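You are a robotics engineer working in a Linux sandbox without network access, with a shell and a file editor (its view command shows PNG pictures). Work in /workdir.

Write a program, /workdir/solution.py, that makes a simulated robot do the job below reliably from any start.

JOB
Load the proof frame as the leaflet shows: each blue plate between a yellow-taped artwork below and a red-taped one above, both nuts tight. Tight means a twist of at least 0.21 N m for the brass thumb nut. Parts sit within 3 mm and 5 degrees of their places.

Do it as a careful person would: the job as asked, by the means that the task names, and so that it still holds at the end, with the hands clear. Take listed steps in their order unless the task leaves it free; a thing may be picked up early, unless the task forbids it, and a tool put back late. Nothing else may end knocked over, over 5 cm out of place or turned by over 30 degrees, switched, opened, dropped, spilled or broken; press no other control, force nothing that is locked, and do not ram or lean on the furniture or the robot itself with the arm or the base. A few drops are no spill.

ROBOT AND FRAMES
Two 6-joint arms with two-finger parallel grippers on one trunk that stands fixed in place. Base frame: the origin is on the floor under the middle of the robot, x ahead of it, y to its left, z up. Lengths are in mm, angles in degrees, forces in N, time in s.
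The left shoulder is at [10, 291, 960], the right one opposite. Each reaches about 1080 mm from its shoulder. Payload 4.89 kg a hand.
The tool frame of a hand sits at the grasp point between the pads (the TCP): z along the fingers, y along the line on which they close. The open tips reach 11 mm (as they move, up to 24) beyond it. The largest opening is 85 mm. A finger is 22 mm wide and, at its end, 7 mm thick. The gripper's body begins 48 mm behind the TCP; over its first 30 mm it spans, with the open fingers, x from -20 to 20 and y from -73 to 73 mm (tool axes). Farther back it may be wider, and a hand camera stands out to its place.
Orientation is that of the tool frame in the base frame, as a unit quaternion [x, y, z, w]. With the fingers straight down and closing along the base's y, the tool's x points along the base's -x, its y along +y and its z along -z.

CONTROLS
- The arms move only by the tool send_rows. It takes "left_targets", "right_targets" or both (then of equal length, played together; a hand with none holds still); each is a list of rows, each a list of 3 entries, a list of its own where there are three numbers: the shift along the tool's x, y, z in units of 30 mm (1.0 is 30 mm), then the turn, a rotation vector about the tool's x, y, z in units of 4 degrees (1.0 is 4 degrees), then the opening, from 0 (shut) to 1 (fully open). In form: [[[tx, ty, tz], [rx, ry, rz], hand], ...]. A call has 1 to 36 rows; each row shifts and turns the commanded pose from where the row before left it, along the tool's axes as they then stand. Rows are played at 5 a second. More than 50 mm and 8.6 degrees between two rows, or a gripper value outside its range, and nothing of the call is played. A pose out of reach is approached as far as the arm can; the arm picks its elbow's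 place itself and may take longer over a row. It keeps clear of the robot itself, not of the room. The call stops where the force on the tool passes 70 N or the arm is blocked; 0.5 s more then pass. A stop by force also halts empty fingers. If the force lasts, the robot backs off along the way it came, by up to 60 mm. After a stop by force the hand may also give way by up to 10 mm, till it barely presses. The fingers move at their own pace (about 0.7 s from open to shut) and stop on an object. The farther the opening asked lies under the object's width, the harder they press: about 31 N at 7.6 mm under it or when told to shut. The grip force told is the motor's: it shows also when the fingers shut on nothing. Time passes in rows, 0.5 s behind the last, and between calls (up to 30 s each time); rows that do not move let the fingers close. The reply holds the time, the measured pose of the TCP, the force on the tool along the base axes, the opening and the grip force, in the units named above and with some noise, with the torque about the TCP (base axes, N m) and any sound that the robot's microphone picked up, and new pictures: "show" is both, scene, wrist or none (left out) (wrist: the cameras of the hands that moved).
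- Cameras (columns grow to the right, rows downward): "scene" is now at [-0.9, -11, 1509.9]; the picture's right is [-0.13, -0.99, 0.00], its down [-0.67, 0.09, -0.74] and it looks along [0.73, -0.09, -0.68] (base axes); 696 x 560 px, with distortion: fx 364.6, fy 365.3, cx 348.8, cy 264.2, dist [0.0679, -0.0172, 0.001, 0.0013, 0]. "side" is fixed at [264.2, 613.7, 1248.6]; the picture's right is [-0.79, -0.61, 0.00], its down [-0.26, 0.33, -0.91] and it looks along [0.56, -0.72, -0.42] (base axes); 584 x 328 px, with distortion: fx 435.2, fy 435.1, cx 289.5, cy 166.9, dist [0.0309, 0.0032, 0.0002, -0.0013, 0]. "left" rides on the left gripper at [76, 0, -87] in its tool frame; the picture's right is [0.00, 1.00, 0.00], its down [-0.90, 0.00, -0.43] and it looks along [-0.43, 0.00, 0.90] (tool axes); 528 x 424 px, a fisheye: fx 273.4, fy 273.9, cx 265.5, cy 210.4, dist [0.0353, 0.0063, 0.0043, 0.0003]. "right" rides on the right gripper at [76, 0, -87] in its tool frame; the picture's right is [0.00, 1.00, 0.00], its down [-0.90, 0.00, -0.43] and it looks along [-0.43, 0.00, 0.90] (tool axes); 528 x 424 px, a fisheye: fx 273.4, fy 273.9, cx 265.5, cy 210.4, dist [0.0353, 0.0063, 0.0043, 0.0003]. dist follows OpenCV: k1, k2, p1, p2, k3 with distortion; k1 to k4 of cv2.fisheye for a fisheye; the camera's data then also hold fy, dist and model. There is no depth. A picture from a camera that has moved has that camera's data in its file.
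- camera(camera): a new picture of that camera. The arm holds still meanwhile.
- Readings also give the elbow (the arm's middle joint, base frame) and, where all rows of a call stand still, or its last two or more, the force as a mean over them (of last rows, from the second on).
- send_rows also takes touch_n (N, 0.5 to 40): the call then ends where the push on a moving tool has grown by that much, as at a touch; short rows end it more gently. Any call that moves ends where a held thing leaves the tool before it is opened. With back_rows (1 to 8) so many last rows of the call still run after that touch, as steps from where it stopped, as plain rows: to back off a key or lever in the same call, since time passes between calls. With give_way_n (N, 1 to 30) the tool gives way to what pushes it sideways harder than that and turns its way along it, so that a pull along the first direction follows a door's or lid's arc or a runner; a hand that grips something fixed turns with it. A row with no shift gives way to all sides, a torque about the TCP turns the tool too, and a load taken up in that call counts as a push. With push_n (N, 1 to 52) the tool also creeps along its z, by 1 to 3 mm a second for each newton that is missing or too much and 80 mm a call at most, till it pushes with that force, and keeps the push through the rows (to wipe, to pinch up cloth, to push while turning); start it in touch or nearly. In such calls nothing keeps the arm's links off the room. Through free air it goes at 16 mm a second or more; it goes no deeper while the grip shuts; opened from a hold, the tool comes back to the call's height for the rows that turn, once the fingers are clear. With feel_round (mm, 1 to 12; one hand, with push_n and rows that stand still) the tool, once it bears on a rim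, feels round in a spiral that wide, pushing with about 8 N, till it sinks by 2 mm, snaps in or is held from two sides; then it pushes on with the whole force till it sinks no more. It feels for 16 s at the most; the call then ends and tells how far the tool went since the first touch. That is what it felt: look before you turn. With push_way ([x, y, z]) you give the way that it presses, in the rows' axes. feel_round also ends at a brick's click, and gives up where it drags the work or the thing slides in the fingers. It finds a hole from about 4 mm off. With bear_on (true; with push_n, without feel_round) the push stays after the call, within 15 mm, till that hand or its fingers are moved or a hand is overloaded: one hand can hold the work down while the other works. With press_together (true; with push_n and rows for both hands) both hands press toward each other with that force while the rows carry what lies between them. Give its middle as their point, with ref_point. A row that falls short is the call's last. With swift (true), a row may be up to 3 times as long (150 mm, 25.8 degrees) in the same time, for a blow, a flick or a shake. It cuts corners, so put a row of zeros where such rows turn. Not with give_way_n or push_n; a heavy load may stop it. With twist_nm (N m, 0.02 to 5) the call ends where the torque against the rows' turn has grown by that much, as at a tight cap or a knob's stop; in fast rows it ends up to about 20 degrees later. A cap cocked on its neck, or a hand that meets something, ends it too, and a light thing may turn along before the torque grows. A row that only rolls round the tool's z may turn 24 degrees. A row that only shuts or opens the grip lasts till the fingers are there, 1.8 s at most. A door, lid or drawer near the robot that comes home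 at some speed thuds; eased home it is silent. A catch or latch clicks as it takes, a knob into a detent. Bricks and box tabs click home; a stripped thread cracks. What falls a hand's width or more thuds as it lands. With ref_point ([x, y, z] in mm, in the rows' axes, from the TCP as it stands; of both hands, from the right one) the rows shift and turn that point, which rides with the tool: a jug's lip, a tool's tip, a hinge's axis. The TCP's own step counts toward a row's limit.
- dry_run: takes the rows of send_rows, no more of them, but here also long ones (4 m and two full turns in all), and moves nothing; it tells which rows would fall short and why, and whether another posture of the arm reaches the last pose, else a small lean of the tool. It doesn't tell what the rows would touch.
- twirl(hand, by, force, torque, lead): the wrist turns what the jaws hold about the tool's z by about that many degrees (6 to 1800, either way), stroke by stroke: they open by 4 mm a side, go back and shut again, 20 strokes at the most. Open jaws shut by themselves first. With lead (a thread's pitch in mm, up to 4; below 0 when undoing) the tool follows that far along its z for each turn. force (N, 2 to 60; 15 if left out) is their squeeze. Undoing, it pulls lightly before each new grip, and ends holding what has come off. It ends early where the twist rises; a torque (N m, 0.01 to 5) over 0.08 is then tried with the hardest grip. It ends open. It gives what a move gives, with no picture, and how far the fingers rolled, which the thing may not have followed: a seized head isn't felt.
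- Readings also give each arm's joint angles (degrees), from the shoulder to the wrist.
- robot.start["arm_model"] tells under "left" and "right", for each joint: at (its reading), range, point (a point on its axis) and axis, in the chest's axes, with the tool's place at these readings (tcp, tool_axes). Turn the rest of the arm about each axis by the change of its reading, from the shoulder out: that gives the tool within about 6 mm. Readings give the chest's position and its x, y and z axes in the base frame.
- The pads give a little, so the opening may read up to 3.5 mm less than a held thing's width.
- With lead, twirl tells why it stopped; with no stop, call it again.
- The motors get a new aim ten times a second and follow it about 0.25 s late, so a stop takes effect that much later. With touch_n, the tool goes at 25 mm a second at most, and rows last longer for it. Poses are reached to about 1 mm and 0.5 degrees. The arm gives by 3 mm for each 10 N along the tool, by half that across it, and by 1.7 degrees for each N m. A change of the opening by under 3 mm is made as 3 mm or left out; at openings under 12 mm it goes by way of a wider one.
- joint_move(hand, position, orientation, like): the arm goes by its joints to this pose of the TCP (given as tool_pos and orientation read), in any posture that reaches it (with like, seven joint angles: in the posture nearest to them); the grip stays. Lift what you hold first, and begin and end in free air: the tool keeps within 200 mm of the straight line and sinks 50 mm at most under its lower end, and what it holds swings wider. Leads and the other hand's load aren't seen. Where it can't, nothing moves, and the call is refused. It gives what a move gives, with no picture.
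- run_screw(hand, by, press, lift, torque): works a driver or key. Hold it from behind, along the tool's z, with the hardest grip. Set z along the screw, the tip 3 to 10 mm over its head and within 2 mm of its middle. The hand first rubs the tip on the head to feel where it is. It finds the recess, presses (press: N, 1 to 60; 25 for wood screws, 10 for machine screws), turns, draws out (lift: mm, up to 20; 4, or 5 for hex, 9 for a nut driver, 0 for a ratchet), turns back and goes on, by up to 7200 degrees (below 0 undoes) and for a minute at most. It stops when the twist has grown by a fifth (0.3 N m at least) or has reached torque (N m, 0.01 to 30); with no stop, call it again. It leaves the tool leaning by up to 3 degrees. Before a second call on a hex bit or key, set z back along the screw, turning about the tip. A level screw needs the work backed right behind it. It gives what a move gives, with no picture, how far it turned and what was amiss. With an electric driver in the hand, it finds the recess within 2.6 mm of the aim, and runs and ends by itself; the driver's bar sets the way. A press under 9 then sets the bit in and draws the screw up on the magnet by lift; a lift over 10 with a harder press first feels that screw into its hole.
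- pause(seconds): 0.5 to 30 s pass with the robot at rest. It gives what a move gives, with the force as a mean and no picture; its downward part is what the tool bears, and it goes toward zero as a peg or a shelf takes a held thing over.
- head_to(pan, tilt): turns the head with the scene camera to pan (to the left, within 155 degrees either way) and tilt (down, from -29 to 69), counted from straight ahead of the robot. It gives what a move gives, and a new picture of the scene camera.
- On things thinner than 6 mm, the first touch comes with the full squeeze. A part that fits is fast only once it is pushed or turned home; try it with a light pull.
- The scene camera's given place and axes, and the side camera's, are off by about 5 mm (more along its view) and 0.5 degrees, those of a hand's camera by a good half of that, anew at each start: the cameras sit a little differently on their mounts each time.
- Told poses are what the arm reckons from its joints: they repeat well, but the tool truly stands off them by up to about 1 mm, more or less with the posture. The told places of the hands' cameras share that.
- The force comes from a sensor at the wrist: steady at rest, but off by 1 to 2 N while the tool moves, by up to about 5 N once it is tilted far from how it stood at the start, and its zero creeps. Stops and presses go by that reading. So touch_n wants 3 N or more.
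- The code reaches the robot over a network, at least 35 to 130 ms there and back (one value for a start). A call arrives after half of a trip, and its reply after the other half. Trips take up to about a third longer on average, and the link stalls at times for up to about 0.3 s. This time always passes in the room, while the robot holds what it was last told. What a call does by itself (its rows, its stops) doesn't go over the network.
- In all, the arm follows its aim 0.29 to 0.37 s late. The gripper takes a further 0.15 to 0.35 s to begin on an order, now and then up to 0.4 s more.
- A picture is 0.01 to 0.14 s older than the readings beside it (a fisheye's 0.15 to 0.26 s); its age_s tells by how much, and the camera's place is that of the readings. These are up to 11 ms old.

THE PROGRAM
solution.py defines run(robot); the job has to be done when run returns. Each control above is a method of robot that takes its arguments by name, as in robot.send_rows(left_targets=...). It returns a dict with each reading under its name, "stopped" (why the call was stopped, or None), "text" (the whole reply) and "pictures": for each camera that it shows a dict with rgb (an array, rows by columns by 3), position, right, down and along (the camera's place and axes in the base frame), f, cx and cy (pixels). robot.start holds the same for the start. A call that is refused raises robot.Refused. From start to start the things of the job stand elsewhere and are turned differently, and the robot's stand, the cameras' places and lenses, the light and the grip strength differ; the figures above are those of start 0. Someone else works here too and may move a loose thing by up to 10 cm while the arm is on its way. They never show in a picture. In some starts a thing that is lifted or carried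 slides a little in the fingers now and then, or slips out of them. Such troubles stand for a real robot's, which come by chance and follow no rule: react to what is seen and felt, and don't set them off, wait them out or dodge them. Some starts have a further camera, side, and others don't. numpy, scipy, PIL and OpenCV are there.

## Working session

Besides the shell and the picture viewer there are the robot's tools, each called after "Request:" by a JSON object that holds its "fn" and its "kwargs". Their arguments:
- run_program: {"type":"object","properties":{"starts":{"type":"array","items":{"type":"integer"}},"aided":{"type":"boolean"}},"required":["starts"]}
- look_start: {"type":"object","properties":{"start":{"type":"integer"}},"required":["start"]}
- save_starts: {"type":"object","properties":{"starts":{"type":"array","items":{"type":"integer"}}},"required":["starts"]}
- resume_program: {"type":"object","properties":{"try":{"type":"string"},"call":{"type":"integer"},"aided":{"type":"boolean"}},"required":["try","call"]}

Start 0 reads:
clock: 0.0
left_tool_pos: [553.9, 83.7, 1064.8]
left_orientation: [0.0, 1.0, 0.0, 0.0]
left_force: [0.0, 0.0, 0.0]
left_moment: [0.0, 0.0, 0.0]
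left_opening: 85.2
left_gripper_force: 0.1
left_joint angles: [21.3, 13.1, 0.0, 86.8, 99.8, 90.0, 21.3]
left_elbow: [147.2, 378.9, 1374.0]
right_tool_pos: [498.2, -374.1, 1008.3]
right_orientation: [0.0, 1.0, 0.0, 0.0]
right_force: [0.0, 0.0, 0.0]
right_moment: [0.0, 0.0, 0.0]
right_opening: 85.2
right_gripper_force: 0.1
right_joint angles: [-11.8, -6.7, 0.0, 116.3, 109.6, 90.0, -11.8]
right_elbow: [12.9, -403.1, 1382.1]
chest position: [-0.0, -0.1, 960.1]
chest axes: [[1.0, 0.0, 0.0], [0.0, 1.0, 0.0], [0.0, 0.0, 1.0]]
head pan, tilt: [-7.3, 42.7]
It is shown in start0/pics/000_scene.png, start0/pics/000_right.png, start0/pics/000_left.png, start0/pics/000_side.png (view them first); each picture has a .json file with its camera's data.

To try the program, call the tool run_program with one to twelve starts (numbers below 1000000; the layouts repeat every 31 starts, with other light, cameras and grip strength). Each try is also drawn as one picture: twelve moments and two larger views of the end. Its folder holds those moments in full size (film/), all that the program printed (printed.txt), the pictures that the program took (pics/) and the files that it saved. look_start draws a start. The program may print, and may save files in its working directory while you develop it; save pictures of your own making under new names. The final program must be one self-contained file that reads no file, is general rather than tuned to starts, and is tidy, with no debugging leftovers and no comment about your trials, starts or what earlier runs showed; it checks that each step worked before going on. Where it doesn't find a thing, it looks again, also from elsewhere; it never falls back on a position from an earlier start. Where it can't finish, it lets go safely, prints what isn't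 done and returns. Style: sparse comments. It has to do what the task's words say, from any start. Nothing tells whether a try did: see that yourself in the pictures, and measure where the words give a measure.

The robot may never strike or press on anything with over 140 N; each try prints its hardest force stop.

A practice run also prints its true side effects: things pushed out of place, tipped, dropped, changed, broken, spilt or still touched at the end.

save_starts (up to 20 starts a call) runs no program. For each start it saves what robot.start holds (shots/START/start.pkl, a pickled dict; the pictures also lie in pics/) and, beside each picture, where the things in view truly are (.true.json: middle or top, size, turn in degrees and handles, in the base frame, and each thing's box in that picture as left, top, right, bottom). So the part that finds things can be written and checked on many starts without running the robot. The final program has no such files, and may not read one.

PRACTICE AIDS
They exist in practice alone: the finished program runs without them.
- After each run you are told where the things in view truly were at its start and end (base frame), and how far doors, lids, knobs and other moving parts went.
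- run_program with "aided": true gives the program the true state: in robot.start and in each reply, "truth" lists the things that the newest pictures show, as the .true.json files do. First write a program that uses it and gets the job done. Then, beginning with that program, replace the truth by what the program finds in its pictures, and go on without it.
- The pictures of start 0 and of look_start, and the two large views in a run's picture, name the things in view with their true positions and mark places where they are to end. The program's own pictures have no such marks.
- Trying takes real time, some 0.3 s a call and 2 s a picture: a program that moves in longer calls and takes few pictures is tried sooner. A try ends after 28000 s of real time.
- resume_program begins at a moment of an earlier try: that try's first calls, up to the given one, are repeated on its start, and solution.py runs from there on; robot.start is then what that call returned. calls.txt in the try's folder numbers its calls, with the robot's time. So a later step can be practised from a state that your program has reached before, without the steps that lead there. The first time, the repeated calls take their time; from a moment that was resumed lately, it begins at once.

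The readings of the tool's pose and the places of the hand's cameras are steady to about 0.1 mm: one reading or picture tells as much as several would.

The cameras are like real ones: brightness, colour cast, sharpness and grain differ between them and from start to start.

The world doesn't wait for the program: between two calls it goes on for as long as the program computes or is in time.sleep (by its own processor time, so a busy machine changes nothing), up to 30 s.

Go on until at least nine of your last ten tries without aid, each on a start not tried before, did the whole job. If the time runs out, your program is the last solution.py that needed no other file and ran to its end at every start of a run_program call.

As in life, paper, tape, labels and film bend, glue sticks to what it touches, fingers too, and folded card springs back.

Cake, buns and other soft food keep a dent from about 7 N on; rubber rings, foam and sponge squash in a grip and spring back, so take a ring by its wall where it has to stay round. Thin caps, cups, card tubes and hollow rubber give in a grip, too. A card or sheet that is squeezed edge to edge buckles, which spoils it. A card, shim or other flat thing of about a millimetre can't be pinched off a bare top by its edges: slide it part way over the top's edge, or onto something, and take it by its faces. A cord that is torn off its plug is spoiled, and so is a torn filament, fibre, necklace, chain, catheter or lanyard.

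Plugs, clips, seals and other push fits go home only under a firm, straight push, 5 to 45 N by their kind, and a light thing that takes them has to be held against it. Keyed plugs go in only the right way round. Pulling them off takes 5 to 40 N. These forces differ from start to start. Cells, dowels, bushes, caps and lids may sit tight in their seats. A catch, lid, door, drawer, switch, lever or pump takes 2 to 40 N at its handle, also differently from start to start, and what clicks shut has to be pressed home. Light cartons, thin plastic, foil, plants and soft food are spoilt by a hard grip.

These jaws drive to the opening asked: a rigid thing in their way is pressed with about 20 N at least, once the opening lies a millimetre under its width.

```bash
cd /workdir; ls -laR . | head -50; cat start0/pics/*.json | head -150; nproc; free -g; python3 -V
```

```text
.:
total 16
drwxr-xr-x  4 agent agent 4096 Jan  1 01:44 .
drwxr-xr-x 22 root  root  4096 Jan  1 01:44 ..
drwxr-xr-x  2 agent agent 4096 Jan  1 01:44 pics
drwxr-xr-x  3 agent agent 4096 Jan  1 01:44 start0

./pics:
total 8
drwxr-xr-x 2 agent agent 4096 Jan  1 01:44 .
drwxr-xr-x 4 agent agent 4096 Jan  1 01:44 ..

./start0:
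total 12
drwxr-xr-x 3 agent agent 4096 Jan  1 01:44 .
drwxr-xr-x 4 agent agent 4096 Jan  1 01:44 ..
drwxr-xr-x 2 agent agent 4096 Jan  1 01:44 pics

./start0/pics:
total 1388
drwxr-xr-x 2 agent agent   4096 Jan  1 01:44 .
drwxr-xr-x 3 agent agent   4096 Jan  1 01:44 ..
-rw-r--r-- 1 agent agent    268 Jan  1  1970 000_left.json
-rw-r--r-- 1 agent agent 296164 Jan  1  1970 000_left.png
-rw-r--r-- 1 agent agent    268 Jan  1  1970 000_right.json
-rw-r--r-- 1 agent agent 295834 Jan  1  1970 000_right.png
-rw-r--r-- 1 agent agent    272 Jan  1  1970 000_scene.json
-rw-r--r-- 1 agent agent 529855 Jan  1  1970 000_scene.png
-rw-r--r-- 1 agent agent    273 Jan  1  1970 000_side.json
-rw-r--r-- 1 agent agent 262352 Jan  1  1970 000_side.png
{"position": [477.8, 83.1, 1151.2], "right": [0.0022, 1.0, -0.0002], "down": [0.9021, -0.002, 0.4315], "along": [0.4315, -0.0011, -0.9021], "f": 273.4, "cx": 265.5, "cy": 210.4, "fy": 273.9, "dist": [0.0353, 0.0063, 0.0043, 0.0003], "model": "fisheye", "age_s": 0.208}{"position": [420.9, -374.4, 1095.6], "right": [0.002, 1.0, 0.0002], "down": [0.9019, -0.0018, 0.4318], "along": [0.4318, -0.0006, -0.9019], "f": 273.4, "cx": 265.5, "cy": 210.4, "fy": 273.9, "dist": [0.0353, 0.0063, 0.0043, 0.0003], "model": "fisheye", "age_s": 0.23}{"position": [-0.9, -11.0, 1509.9], "right": [-0.1279, -0.9918, 0.0], "down": [-0.6722, 0.0867, -0.7353], "along": [0.7292, -0.094, -0.6778], "f": 364.6, "cx": 348.8, "cy": 264.2, "fy": 365.3, "dist": [0.0679, -0.0172, 0.001, 0.0013, 0], "model": "radial", "age_s": 0.025}{"position": [264.2, 613.7, 1248.6], "right": [-0.7896, -0.6136, 0.0], "down": [-0.2601, 0.3348, -0.9057], "along": [0.5557, -0.7151, -0.424], "f": 435.2, "cx": 289.5, "cy": 166.9, "fy": 435.1, "dist": [0.0309, 0.0032, 0.0002, -0.0013, 0], "model": "radial",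 "age_s": 0.03}2
               total        used        free      shared  buff/cache   available
Mem:               3           0           3           0           0           3
Swap:              0           0           0
Python 3.13.15
```

View /workdir/start0/pics/000_scene.png

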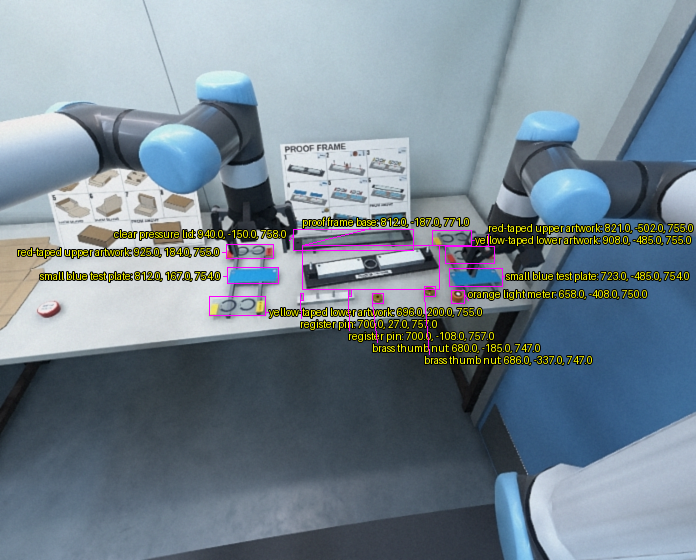

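View /workdir/start0/pics/000_right.png

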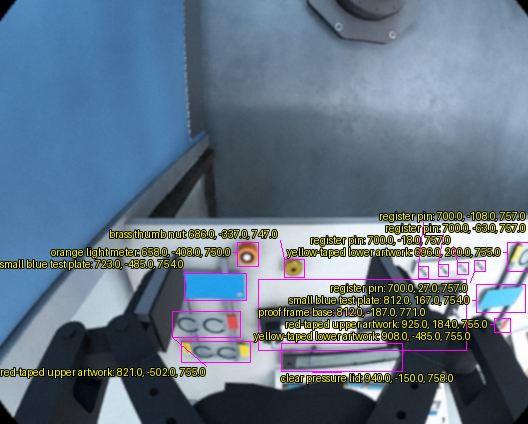

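View /workdir/start0/pics/000_left.png

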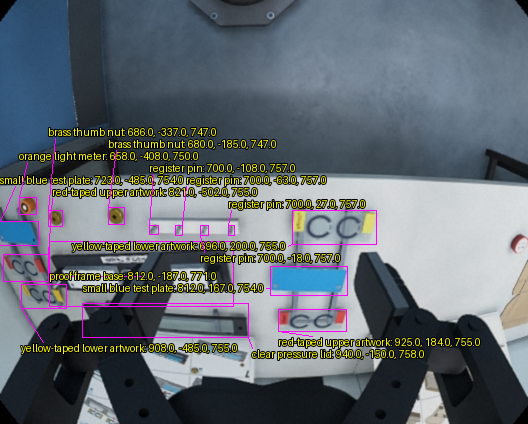

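View /workdir/start0/pics/000_side.png

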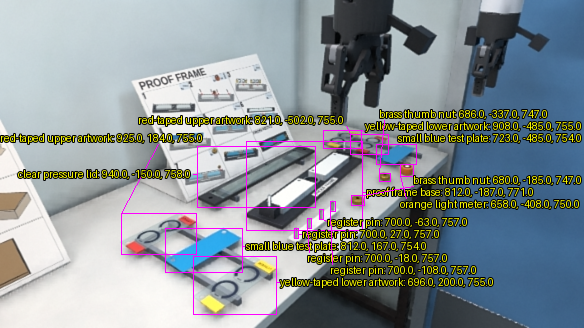

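Request:
{"fn": "save_starts", "kwargs": {"starts": [0,1,2,3,4,5,6,7,8,9,10,11,12,13,14,15]}}

```text
shots/0: start.pkl, pics/000_scene.true.json, pics/000_right.true.json, pics/000_left.true.json, pics/000_side.true.json
shots/1: start.pkl, pics/000_scene.true.json, pics/000_right.true.json, pics/000_left.true.json, pics/000_side.true.json
shots/2: start.pkl, pics/000_scene.true.json, pics/000_right.true.json, pics/000_left.true.json, pics/000_side.true.json
shots/3: start.pkl, pics/000_scene.true.json, pics/000_right.true.json, pics/000_left.true.json, pics/000_side.true.json
shots/4: start.pkl, pics/000_scene.true.json, pics/000_right.true.json, pics/000_left.true.json, pics/000_side.true.json
shots/5: start.pkl, pics/000_scene.true.json, pics/000_right.true.json, pics/000_left.true.json, pics/000_side.true.json
shots/6: start.pkl, pics/000_scene.true.json, pics/000_right.true.json, pics/000_left.true.json, pics/000_side.true.json
shots/7: start.pkl, pics/000_scene.true.json, pics/000_right.true.json, pics/000_left.true.json, pics/000_side.true.json
shots/8: start.pkl, pics/000_scene.true.json, pics/000_right.true.json, pics/000_left.true.json, pics/000_side.true.json
shots/9: start.pkl, pics/000_scene.true.json, pics/000_right.true.json, pics/000_left.true.json, pics/000_side.true.json
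shots/10: start.pkl, pics/000_scene.true.json, pics/000_right.true.json, pics/000_left.true.json, pics/000_side.true.json
shots/11: start.pkl, pics/000_scene.true.json, pics/000_right.true.json, pics/000_left.true.json, pics/000_side.true.json
shots/12: start.pkl, pics/000_scene.true.json, pics/000_right.true.json, pics/000_left.true.json, pics/000_side.true.json
shots/13: start.pkl, pics/000_scene.true.json, pics/000_right.true.json, pics/000_left.true.json, pics/000_side.true.json
shots/14: start.pkl, pics/000_scene.true.json, pics/000_right.true.json, pics/000_left.true.json, pics/000_side.true.json
shots/15: start.pkl, pics/000_scene.true.json, pics/000_right.true.json, pics/000_left.true.json, pics/000_side.true.json
```

Request:
{"fn": "look_start", "kwargs": {"start": 1}}

```text
clock: 0.0
left_tool_pos: [549.4, 111.5, 1010.2]
left_orientation: [0.0, 1.0, 0.0, 0.0]
left_force: [0.0, 0.0, 0.0]
left_moment: [0.0, 0.0, 0.0]
left_opening: 85.2
left_gripper_force: 0.1
left_joint angles: [18.8, 12.3, 0.0, 96.0, 108.3, 90.0, 18.8]
left_elbow: [143.2, 384.0, 1374.9]
right_tool_pos: [513.1, -331.5, 1067.9]
right_orientation: [0.0, 1.0, 0.0, 0.0]
right_force: [0.0, 0.0, 0.0]
right_moment: [0.0, 0.0, 0.0]
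right_opening: 85.2
right_gripper_force: 0.0
right_joint angles: [-5.8, -5.8, 0.0, 106.5, 100.6, 90.0, -5.8]
right_elbow: [17.8, -408.9, 1382.9]
chest position: [-0.1, -0.1, 959.9]
chest axes: [[1.0, 0.0, 0.0], [0.0, 1.0, 0.0], [0.0, 0.0, 1.0]]
head pan, tilt: [-9.9, 47.2]
pictures: runs/002_start1/pics/000_scene.png, runs/002_start1/pics/000_right.png, runs/002_start1/pics/000_left.png, runs/002_start1/pics/000_side.png
```

```bash
cd /workdir; ls shots/0 shots/0/pics; python3 -c "
import json
d=json.load(open('shots/0/pics/000_scene.true.json'))
print(type(d))
for x in (d if isinstance(d,list) else d.items()): print(x)
import pickle
s=pickle.load(open('shots/0/start.pkl','rb'))
for k,v in s.items():
    if k=='pictures':
        for c,p in v.items(): print(c,{a:(b if a!='rgb' else b.shape) for a,b in p.items()})
    else: print(k,v)
"
```

```text
shots/0:
pics
start.pkl

shots/0/pics:
000_left.json
000_left.png
000_left.true.json
000_right.json
000_right.png
000_right.true.json
000_scene.json
000_scene.png
000_scene.true.json
000_side.json
000_side.png
000_side.true.json
<class 'dict'>
('time_s', 0.0)
('things', [{'name': 'proof frame base', 'centre': [812.0, -187.0, 771.0], 'size': [410.0, 96.0, 61.0], 'yaw': -85.0, 'tilt': 0, 'foot_top_z': [740.0, 801.0], 'box': [302, 245, 439, 289]}, {'name': 'yellow-taped lower artwork', 'centre': [696.0, 200.0, 755.0], 'size': [140.0, 56.0, 3.0], 'yaw': -92.0, 'tilt': 0, 'foot_top_z': [754.0, 757.0], 'box': [209, 296, 265, 315]}, {'name': 'red-taped upper artwork', 'centre': [925.0, 184.0, 755.0], 'size': [140.0, 56.0, 3.0], 'yaw': -91.0, 'tilt': 0, 'foot_top_z': [754.0, 757.0], 'box': [226, 244, 273, 258]}, {'name': 'small blue test plate', 'centre': [812.0, 167.0, 754.0], 'size': [140.0, 56.0, 1.0], 'yaw': -94.0, 'tilt': 0, 'foot_top_z':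 [754.0, 755.0], 'box': [227, 267, 278, 283]}, {'name': 'register pin', 'centre': [700.0, 27.0, 757.0], 'size': [8.0, 8.0, 34.0], 'yaw': -90.0, 'tilt': 0, 'foot_top_z': [740.0, 774.0], 'box': [300, 293, 303, 300]}, {'name': 'register pin', 'centre': [700.0, -18.0, 757.0], 'size': [8.0, 8.0, 34.0], 'yaw': -90.0, 'tilt': 0, 'foot_top_z': [740.0, 774.0]}, {'name': 'yellow-taped lower artwork', 'centre': [908.0, -485.0, 755.0], 'size': [140.0, 56.0, 3.0], 'yaw': -89.0, 'tilt': 0, 'foot_top_z': [754.0, 757.0], 'box': [432, 230, 471, 245]}, {'name': 'red-taped upper artwork', 'centre': [821.0, -502.0, 755.0], 'size': [140.0, 56.0, 3.0], 'yaw': -88.0, 'tilt': 0, 'foot_top_z': [754.0, 757.0], 'box': [445, 246, 494, 263]}, {'name': 'small blue test plate', 'centre': [723.0, -485.0, 754.0], 'size': [140.0, 56.0, 1.0], 'yaw': -90.0, 'tilt': 0, 'foot_top_z': [754.0, 755.0], 'box': [449, 268, 502, 286]}, {'name': 'register pin', 'centre': [700.0, -63.0, 757.0], 'size': [8.0, 8.0, 34.0], 'yaw': -90.0, 'tilt': 0, 'foot_top_z': [740.0, 774.0]}, {'name': 'register pin', 'centre': [700.0, -108.0, 757.0], 'size': [8.0, 8.0, 34.0], 'yaw': -90.0, 'tilt': 0, 'foot_top_z': [740.0, 774.0], 'box': [348, 289, 351, 296]}, {'name': 'orange light meter', 'centre': [658.0, -408.0, 750.0], 'size': [32.0, 32.0, 21.0], 'yaw': -165.0, 'tilt': 0, 'foot_top_z': [740.0, 761.0], 'box': [451, 290, 464, 303]}, {'name': 'clear pressure lid', 'centre': [940.0, -150.0, 758.0], 'size': [394.0, 56.0, 8.0], 'yaw': -90.0, 'tilt': 0, 'foot_top_z': [754.0, 762.0], 'box': [293, 229, 413, 250]}, {'name': 'brass thumb nut', 'centre': [680.0, -185.0, 747.0], 'size': [29.0, 29.0, 15.0], 'yaw': 160.0, 'tilt': 0, 'foot_top_z': [740.0, 755.0], 'box': [372, 293, 383, 303]}, {'name': 'brass thumb nut', 'centre': [686.0, -337.0,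 747.0], 'size': [29.0, 29.0, 15.0], 'yaw': -113.0, 'tilt': 0, 'foot_top_z': [740.0, 755.0], 'box': [424, 286, 435, 296]}])
stopped None
text clock: 0.0
left_tool_pos: [553.9, 83.7, 1064.8]
left_orientation: [0.0, 1.0, 0.0, 0.0]
left_force: [0.0, 0.0, 0.0]
left_moment: [0.0, 0.0, 0.0]
left_opening: 85.2
left_gripper_force: 0.1
left_joint angles: [21.3, 13.1, 0.0, 86.8, 99.8, 90.0, 21.3]
left_elbow: [147.2, 378.9, 1374.0]
right_tool_pos: [498.2, -374.1, 1008.3]
right_orientation: [0.0, 1.0, 0.0, 0.0]
right_force: [0.0, 0.0, 0.0]
right_moment: [0.0, 0.0, 0.0]
right_opening: 85.2
right_gripper_force: 0.1
right_joint angles: [-11.8, -6.7, 0.0, 116.3, 109.6, 90.0, -11.8]
right_elbow: [12.9, -403.1, 1382.1]
chest position: [-0.0, -0.1, 960.1]
chest axes: [[1.0, 0.0, 0.0], [0.0, 1.0, 0.0], [0.0, 0.0, 1.0]]
head pan, tilt: [-7.3, 42.7]
clock 0.0
left_tool_pos [553.9, 83.7, 1064.8]
left_orientation [0.0, 1.0, 0.0, 0.0]
left_force [0.0, 0.0, 0.0]
left_moment [0.0, 0.0, 0.0]
left_opening 85.2
left_gripper_force 0.1
left_joint angles [21.3, 13.1, 0.0, 86.8, 99.8, 90.0, 21.3]
left_elbow [147.2, 378.9, 1374.0]
right_tool_pos [498.2, -374.1, 1008.3]
right_orientation [0.0, 1.0, 0.0, 0.0]
right_force [0.0, 0.0, 0.0]
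right_moment [0.0, 0.0, 0.0]
right_opening 85.2
right_gripper_force 0.1
right_joint angles [-11.8, -6.7, 0.0, 116.3, 109.6, 90.0, -11.8]
right_elbow [12.9, -403.1, 1382.1]
chest position [-0.0, -0.1, 960.1]
chest axes [[1.0, 0.0, 0.0], [0.0, 1.0, 0.0], [0.0, 0.0, 1.0]]
head pan, tilt [-7.3, 42.7]
scene {'position': array([-9.0000e-01, -1.1000e+01,  1.5099e+03]), 'right': array([-0.1279, -0.9918,  0.    ]), 'down': array([-0.6722,  0.0867, -0.7353]), 'along': array([ 0.7292, -0.094 , -0.6778]), 'f': 364.6, 'cx': 348.8, 'cy': 264.2, 'fy': 365.3, 'dist': array([ 0.0679, -0.0172,  0.001 ,  0.0013,  0.    ]), 'model': 'radial', 'age_s': 0.025, 'rgb': (560, 696, 3)}
right {'position': array([ 420.9, -374.4, 1095.6]), 'right': array([2.e-03, 1.e+00, 2.e-04]), 'down': array([ 0.9019, -0.0018,  0.4318]), 'along': array([ 4.318e-01, -6.000e-04, -9.019e-01]), 'f': 273.4, 'cx': 265.5, 'cy': 210.4, 'fy': 273.9, 'dist': array([0.0353, 0.0063, 0.0043, 0.0003]), 'model': 'fisheye', 'age_s': 0.23, 'rgb': (424, 528, 3)}
left {'position': array([ 477.8,   83.1, 1151.2]), 'right': array([ 2.2e-03,  1.0e+00, -2.0e-04]), 'down': array([ 0.9021, -0.002 ,  0.4315]), 'along': array([ 0.4315, -0.0011, -0.9021]), 'f': 273.4, 'cx': 265.5, 'cy': 210.4, 'fy': 273.9, 'dist': array([0.0353, 0.0063, 0.0043, 0.0003]), 'model': 'fisheye', 'age_s': 0.208, 'rgb': (424, 528, 3)}
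side {'position': array([ 264.2,  613.7, 1248.6]), 'right': array([-0.7896, -0.6136,  0.    ]), 'down': array([-0.2601,  0.3348, -0.9057]), 'along': array([ 0.5557, -0.7151, -0.424 ]), 'f': 435.2, 'cx': 289.5, 'cy': 166.9, 'fy': 435.1, 'dist': array([ 0.0309,  0.0032,  0.0002, -0.0013,  0.    ]), 'model': 'radial', 'age_s': 0.03, 'rgb': (328, 584, 3)}
arm_model {'left': {'at': [21.28, 13.1, 0.0, 86.76, 99.84, 89.98, 21.28], 'range': [[-170.0, 170.0], [-95.0, 112.0], [0.0, 0.0], [2.0, 164.0], [-66.0, 273.0], [-170.0, 170.0], [-175.0, 175.0]], 'point': [[60.0, 420.0, 0.0], [9.9, 291.4, 0.0], [9.9, 291.4, 0.0], [147.2, 378.5, 413.9], [507.1, 238.3, 346.8], [461.0, 120.0, 346.8], [554.1, 83.7, 246.8]], 'axis': [[0.0, 0.0, -1.0], [0.363, 0.9318, 0.0], [0.0, 0.0, 0.0], [0.363, 0.9318, 0.0], [-0.363, -0.9318, 0.0], [0.9318, -0.363, -0.0002], [0.0003, 0.0002, 1.0]], 'slides': [False, False, False, False, False, False, False], 'tcp': [554.1, 83.6, 104.8], 'tool_axes': [[-1.0, 0.0, 0.0003], [0.0, 1.0, -0.0002], [-0.0003, -0.0002, -1.0]]}, 'right': {'at': [-11.76, -6.67, 0.0, 116.31, 109.62, 90.0, -11.76], 'range': [[-170.0, 170.0], [-95.0, 112.0], [0.0, 0.0], [2.0, 164.0], [-66.0, 273.0], [-170.0, 170.0], [-175.0, 175.0]], 'point': [[60.0, -420.0, 0.0], [88.1, -284.9, 0.0], [88.1, -284.9, 0.0], [13.1, -403.1, 422.1], [374.5, -478.3, 290.4], [400.4, -354.0, 290.4], [498.3, -374.3, 190.3]], 'axis': [[0.0, 0.0, 1.0], [0.2038, 0.979, 0.0], [0.0, 0.0, 0.0], [0.2038, 0.979, 0.0], [-0.2038, -0.979, 0.0], [-0.979, 0.2038, 0.0004], [-0.0004, 0.0002, -1.0]], 'slides': [False, False, False, False, False, False, False], 'tcp': [498.2, -374.3, 48.3], 'tool_axes': [[-1.0, -0.0001, 0.0004], [-0.0001, 1.0, 0.0002], [-0.0004, 0.0002, -1.0]]}}
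```

View /workdir/runs/002_start1/pics/000_scene.png

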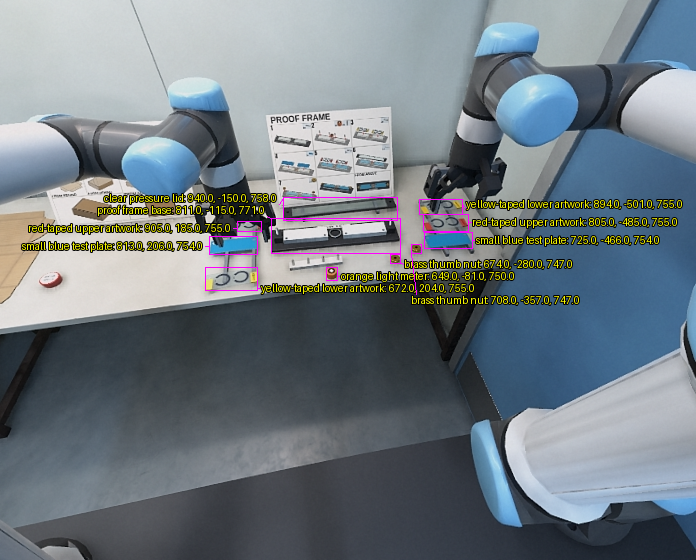

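```bash
cd /workdir; mkdir -p tmp; cat > crop.py <<'E'
import sys
from PIL import Image
f=sys.argv[1]; x0,y0,x1,y1=map(int,sys.argv[2:6]); s=float(sys.argv[6]); out=sys.argv[7] if len(sys.argv)>7 else 'tmp/c.png'
im=Image.open(f).convert('RGB').crop((x0,y0,x1,y1)); im=im.resize((int(im.width*s),int(im.height*s)),Image.LANCZOS); im.save(out)
E
python3 crop.py shots/1/pics/000_scene.png 190 95 490 305 4 tmp/a.png; python3 crop.py shots/0/pics/000_side.png 100 40 450 328 3.5 tmp/b.png
python3 - <<'E'
import json,pickle
for s in range(16):
    T={}
    for c in ['scene','left','right','side']:
        try: d=json.load(open(f'shots/{s}/pics/000_{c}.true.json'))
        except: continue
        for t in d['things']:
            T[(t['name'],tuple(t['centre']))]=t
    st=pickle.load(open(f'shots/{s}/start.pkl','rb'))
    print('start',s,list(st['pictures']),st['left_tool_pos'],st['right_tool_pos'],st['head pan, tilt'],st['chest position'])
    for k in sorted(T): 
        t=T[k]; print('   ',t['name'],t['centre'],t['size'],t['yaw'],t['tilt'],t['foot_top_z'], {a:b for a,b in t.items() if a not in ('name','centre','size','yaw','tilt','foot_top_z','box')} or '') if s<4 else None
E
```

```text
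start 0 ['scene', 'right', 'left', 'side'] [553.9, 83.7, 1064.8] [498.2, -374.1, 1008.3] [-7.3, 42.7] [-0.0, -0.1, 960.1]
    brass thumb nut [680.0, -185.0, 747.0] [29.0, 29.0, 15.0] 160.0 0 [740.0, 755.0] 
    brass thumb nut [686.0, -337.0, 747.0] [29.0, 29.0, 15.0] -113.0 0 [740.0, 755.0] 
    clear pressure lid [940.0, -150.0, 758.0] [394.0, 56.0, 8.0] -90.0 0 [754.0, 762.0] 
    orange light meter [658.0, -408.0, 750.0] [32.0, 32.0, 21.0] -165.0 0 [740.0, 761.0] 
    proof frame base [812.0, -187.0, 771.0] [410.0, 96.0, 61.0] -85.0 0 [740.0, 801.0] 
    red-taped upper artwork [821.0, -502.0, 755.0] [140.0, 56.0, 3.0] -88.0 0 [754.0, 757.0] 
    red-taped upper artwork [925.0, 184.0, 755.0] [140.0, 56.0, 3.0] -91.0 0 [754.0, 757.0] 
    register pin [700.0, -108.0, 757.0] [8.0, 8.0, 34.0] -90.0 0 [740.0, 774.0] 
    register pin [700.0, -63.0, 757.0] [8.0, 8.0, 34.0] -90.0 0 [740.0, 774.0] 
    register pin [700.0, -18.0, 757.0] [8.0, 8.0, 34.0] -90.0 0 [740.0, 774.0] 
    register pin [700.0, 27.0, 757.0] [8.0, 8.0, 34.0] -90.0 0 [740.0, 774.0] 
    small blue test plate [723.0, -485.0, 754.0] [140.0, 56.0, 1.0] -90.0 0 [754.0, 755.0] 
    small blue test plate [812.0, 167.0, 754.0] [140.0, 56.0, 1.0] -94.0 0 [754.0, 755.0] 
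    yellow-taped lower artwork [696.0, 200.0, 755.0] [140.0, 56.0, 3.0] -92.0 0 [754.0, 757.0] 
    yellow-taped lower artwork [908.0, -485.0, 755.0] [140.0, 56.0, 3.0] -89.0 0 [754.0, 757.0] 
start 1 ['scene', 'right', 'left', 'side'] [549.4, 111.5, 1010.2] [513.1, -331.5, 1067.9] [-9.9, 47.2] [-0.1, -0.1, 959.9]
    brass thumb nut [674.0, -280.0, 747.0] [29.0, 29.0, 15.0] -61.0 0 [740.0, 755.0] 
    brass thumb nut [708.0, -357.0, 747.0] [29.0, 29.0, 15.0] -88.0 0 [740.0, 755.0] 
    clear pressure lid [940.0, -150.0, 758.0] [394.0, 56.0, 8.0] -90.0 0 [754.0, 762.0] 
    orange light meter [649.0, -81.0, 750.0] [32.0, 32.0, 21.0] -91.0 0 [740.0, 761.0] 
    proof frame base [811.0, -115.0, 771.0] [410.0, 96.0, 61.0] 88.0 0 [740.0, 801.0] 
    red-taped upper artwork [805.0, -485.0, 755.0] [140.0, 56.0, 3.0] -90.0 0 [754.0, 757.0] 
    red-taped upper artwork [905.0, 185.0, 755.0] [140.0, 56.0, 3.0] -90.0 0 [754.0, 757.0] 
    register pin [700.0, -108.0, 757.0] [8.0, 8.0, 34.0] -90.0 0 [740.0, 774.0] 
    register pin [700.0, -63.0, 757.0] [8.0, 8.0, 34.0] -90.0 0 [740.0, 774.0] 
    register pin [700.0, -18.0, 757.0] [8.0, 8.0, 34.0] -90.0 0 [740.0, 774.0] 
    register pin [700.0, 27.0, 757.0] [8.0, 8.0, 34.0] -90.0 0 [740.0, 774.0] 
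    small blue test plate [725.0, -466.0, 754.0] [140.0, 56.0, 1.0] -92.0 0 [754.0, 755.0] 
    small blue test plate [813.0, 206.0, 754.0] [140.0, 56.0, 1.0] -90.0 0 [754.0, 755.0] 
    yellow-taped lower artwork [672.0, 204.0, 755.0] [140.0, 56.0, 3.0] -87.0 0 [754.0, 757.0] 
    yellow-taped lower artwork [894.0, -501.0, 755.0] [140.0, 56.0, 3.0] -85.0 0 [754.0, 757.0] 
start 2 ['scene', 'right', 'left', 'side'] [535.3, 168.7, 1023.7] [564.6, -261.7, 1078.2] [-4.3, 43.9] [0.0, 0.0, 960.1]
    brass thumb nut [668.0, -158.0, 747.0] [29.0, 29.0, 15.0] 167.0 0 [740.0, 755.0] 
    brass thumb nut [735.0, -201.0, 747.0] [29.0, 29.0, 15.0] -79.0 0 [740.0, 755.0] 
    clear pressure lid [940.0, -100.0, 758.0] [394.0, 56.0, 8.0] -90.0 0 [754.0, 762.0] 
    orange light meter [735.0, -112.0, 750.0] [32.0, 32.0, 21.0] 49.0 0 [740.0, 761.0] 
    proof frame base [834.0, -142.0, 771.0] [410.0, 96.0, 61.0] -91.0 0 [740.0, 801.0] 
    red-taped upper artwork [809.0, -457.0, 755.0] [140.0, 56.0, 3.0] -90.0 0 [754.0, 757.0] 
    red-taped upper artwork [924.0, 215.0, 755.0] [140.0, 56.0, 3.0] -88.0 0 [754.0, 757.0] 
    register pin [700.0, -58.0, 757.0] [8.0, 8.0, 34.0] -90.0 0 [740.0, 774.0] 
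    register pin [700.0, -13.0, 757.0] [8.0, 8.0, 34.0] -90.0 0 [740.0, 774.0] 
    register pin [700.0, 32.0, 757.0] [8.0, 8.0, 34.0] -90.0 0 [740.0, 774.0] 
    register pin [700.0, 77.0, 757.0] [8.0, 8.0, 34.0] -90.0 0 [740.0, 774.0] 
    small blue test plate [695.0, -455.0, 754.0] [140.0, 56.0, 1.0] -92.0 0 [754.0, 755.0] 
    small blue test plate [822.0, 218.0, 754.0] [140.0, 56.0, 1.0] -96.0 0 [754.0, 755.0] 
    yellow-taped lower artwork [689.0, 252.0, 755.0] [140.0, 56.0, 3.0] -97.0 0 [754.0, 757.0] 
    yellow-taped lower artwork [891.0, -434.0, 755.0] [140.0, 56.0, 3.0] -90.0 0 [754.0, 757.0] 
start 3 ['scene', 'right', 'left', 'side'] [547.9, 119.0, 1029.4] [563.8, -288.8, 1032.6] [-7.0, 43.3] [-0.0, -0.1, 960.2]
    brass thumb nut [655.0, -86.0, 747.0] [29.0, 29.0, 15.0] -79.0 0 [740.0, 755.0] 
    brass thumb nut [673.0, -284.0, 747.0] [29.0, 29.0, 15.0] 84.0 0 [740.0, 755.0] 
    clear pressure lid [940.0, -100.0, 758.0] [394.0, 56.0, 8.0] -90.0 0 [754.0, 762.0] 
    orange light meter [660.0, -17.0, 750.0] [32.0, 32.0, 21.0] 157.0 0 [740.0, 761.0] 
    proof frame base [833.0, -79.0, 771.0] [410.0, 96.0, 61.0] -93.0 0 [740.0, 801.0] 
    red-taped upper artwork [824.0, -378.0, 753.0] [140.0, 56.0, 3.0] -87.0 10 [740.0, 767.0] 
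    red-taped upper artwork [1019.0, 221.0, 741.0] [140.0, 56.0, 3.0] -125.0 0 [740.0, 743.0] 
    register pin [700.0, -58.0, 757.0] [8.0, 8.0, 34.0] -90.0 0 [740.0, 774.0] 
    register pin [700.0, -13.0, 757.0] [8.0, 8.0, 34.0] -90.0 0 [740.0, 774.0] 
    register pin [700.0, 32.0, 757.0] [8.0, 8.0, 34.0] -90.0 0 [740.0, 774.0] 
    register pin [700.0, 77.0, 757.0] [8.0, 8.0, 34.0] -90.0 0 [740.0, 774.0] 
    small blue test plate [666.0, -448.0, 754.0] [140.0, 56.0, 1.0] -91.0 0 [754.0, 755.0] 
    small blue test plate [805.0, 247.0, 754.0] [140.0, 56.0, 1.0] -89.0 0 [754.0, 755.0] 
    yellow-taped lower artwork [695.0, 176.0, 753.0] [140.0, 56.0, 3.0] -86.0 9 [740.0, 766.0] 
    yellow-taped lower artwork [933.0, -449.0, 755.0] [140.0, 56.0, 3.0] -81.0 0 [754.0, 757.0] 
start 4 ['scene', 'right', 'left', 'side'] [654.7, 229.1, 1019.5] [565.9, -357.5, 1092.2] [-3.0, 40.5] [0.0, -0.1, 960.0]
start 5 ['scene', 'right', 'left', 'side'] [641.7, 81.5, 991.4] [620.7, -356.0, 1046.6] [-15.9, 44.4] [-0.1, 0.1, 960.0]
start 6 ['scene', 'right', 'left', 'side'] [644.2, 59.4, 991.8] [487.5, -429.0, 1036.7] [-7.2, 42.7] [-0.1, 0.1, 960.0]
start 7 ['scene', 'right', 'left', 'side'] [532.0, 175.3, 1080.5] [568.6, -392.9, 1063.5] [-12.7, 42.6] [0.1, 0.1, 959.9]
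start 8 ['scene', 'right', 'left', 'side'] [552.4, 93.4, 1009.0] [539.2, -313.1, 1069.0] [-11.0, 43.1] [-0.2, -0.0, 960.0]
start 9 ['scene', 'right', 'left', 'side'] [538.0, 156.5, 1046.5] [499.6, -319.9, 1059.5] [-7.5, 43.7] [-0.0, -0.1, 960.0]
start 10 ['scene', 'right', 'left', 'side'] [556.5, 69.5, 1040.7] [678.8, -408.2, 999.0] [-14.9, 41.6] [-0.2, -0.0, 960.0]
start 11 ['scene', 'right', 'left', 'side'] [548.1, 118.7, 991.5] [448.8, -423.7, 1061.7] [-10.4, 39.8] [0.0, -0.0, 960.2]
start 12 ['scene', 'right', 'left', 'side'] [599.9, 134.2, 1013.9] [619.4, -330.1, 1071.6] [-10.5, 44.7] [-0.1, -0.0, 959.9]
start 13 ['scene', 'right', 'left', 'side'] [536.2, 162.8, 1079.3] [540.1, -354.1, 1035.8] [-6.7, 35.7] [-0.1, 0.1, 959.9]
start 14 ['scene', 'right', 'left', 'side'] [583.8, 162.1, 1045.4] [562.5, -435.6, 996.8] [-12.8, 36.4] [-0.0, 0.1, 960.0]
start 15 ['scene', 'right', 'left', 'side'] [552.2, 96.5, 1016.4] [594.1, -431.5, 1010.1] [-18.8, 45.0] [0.0, -0.0, 960.1]
```

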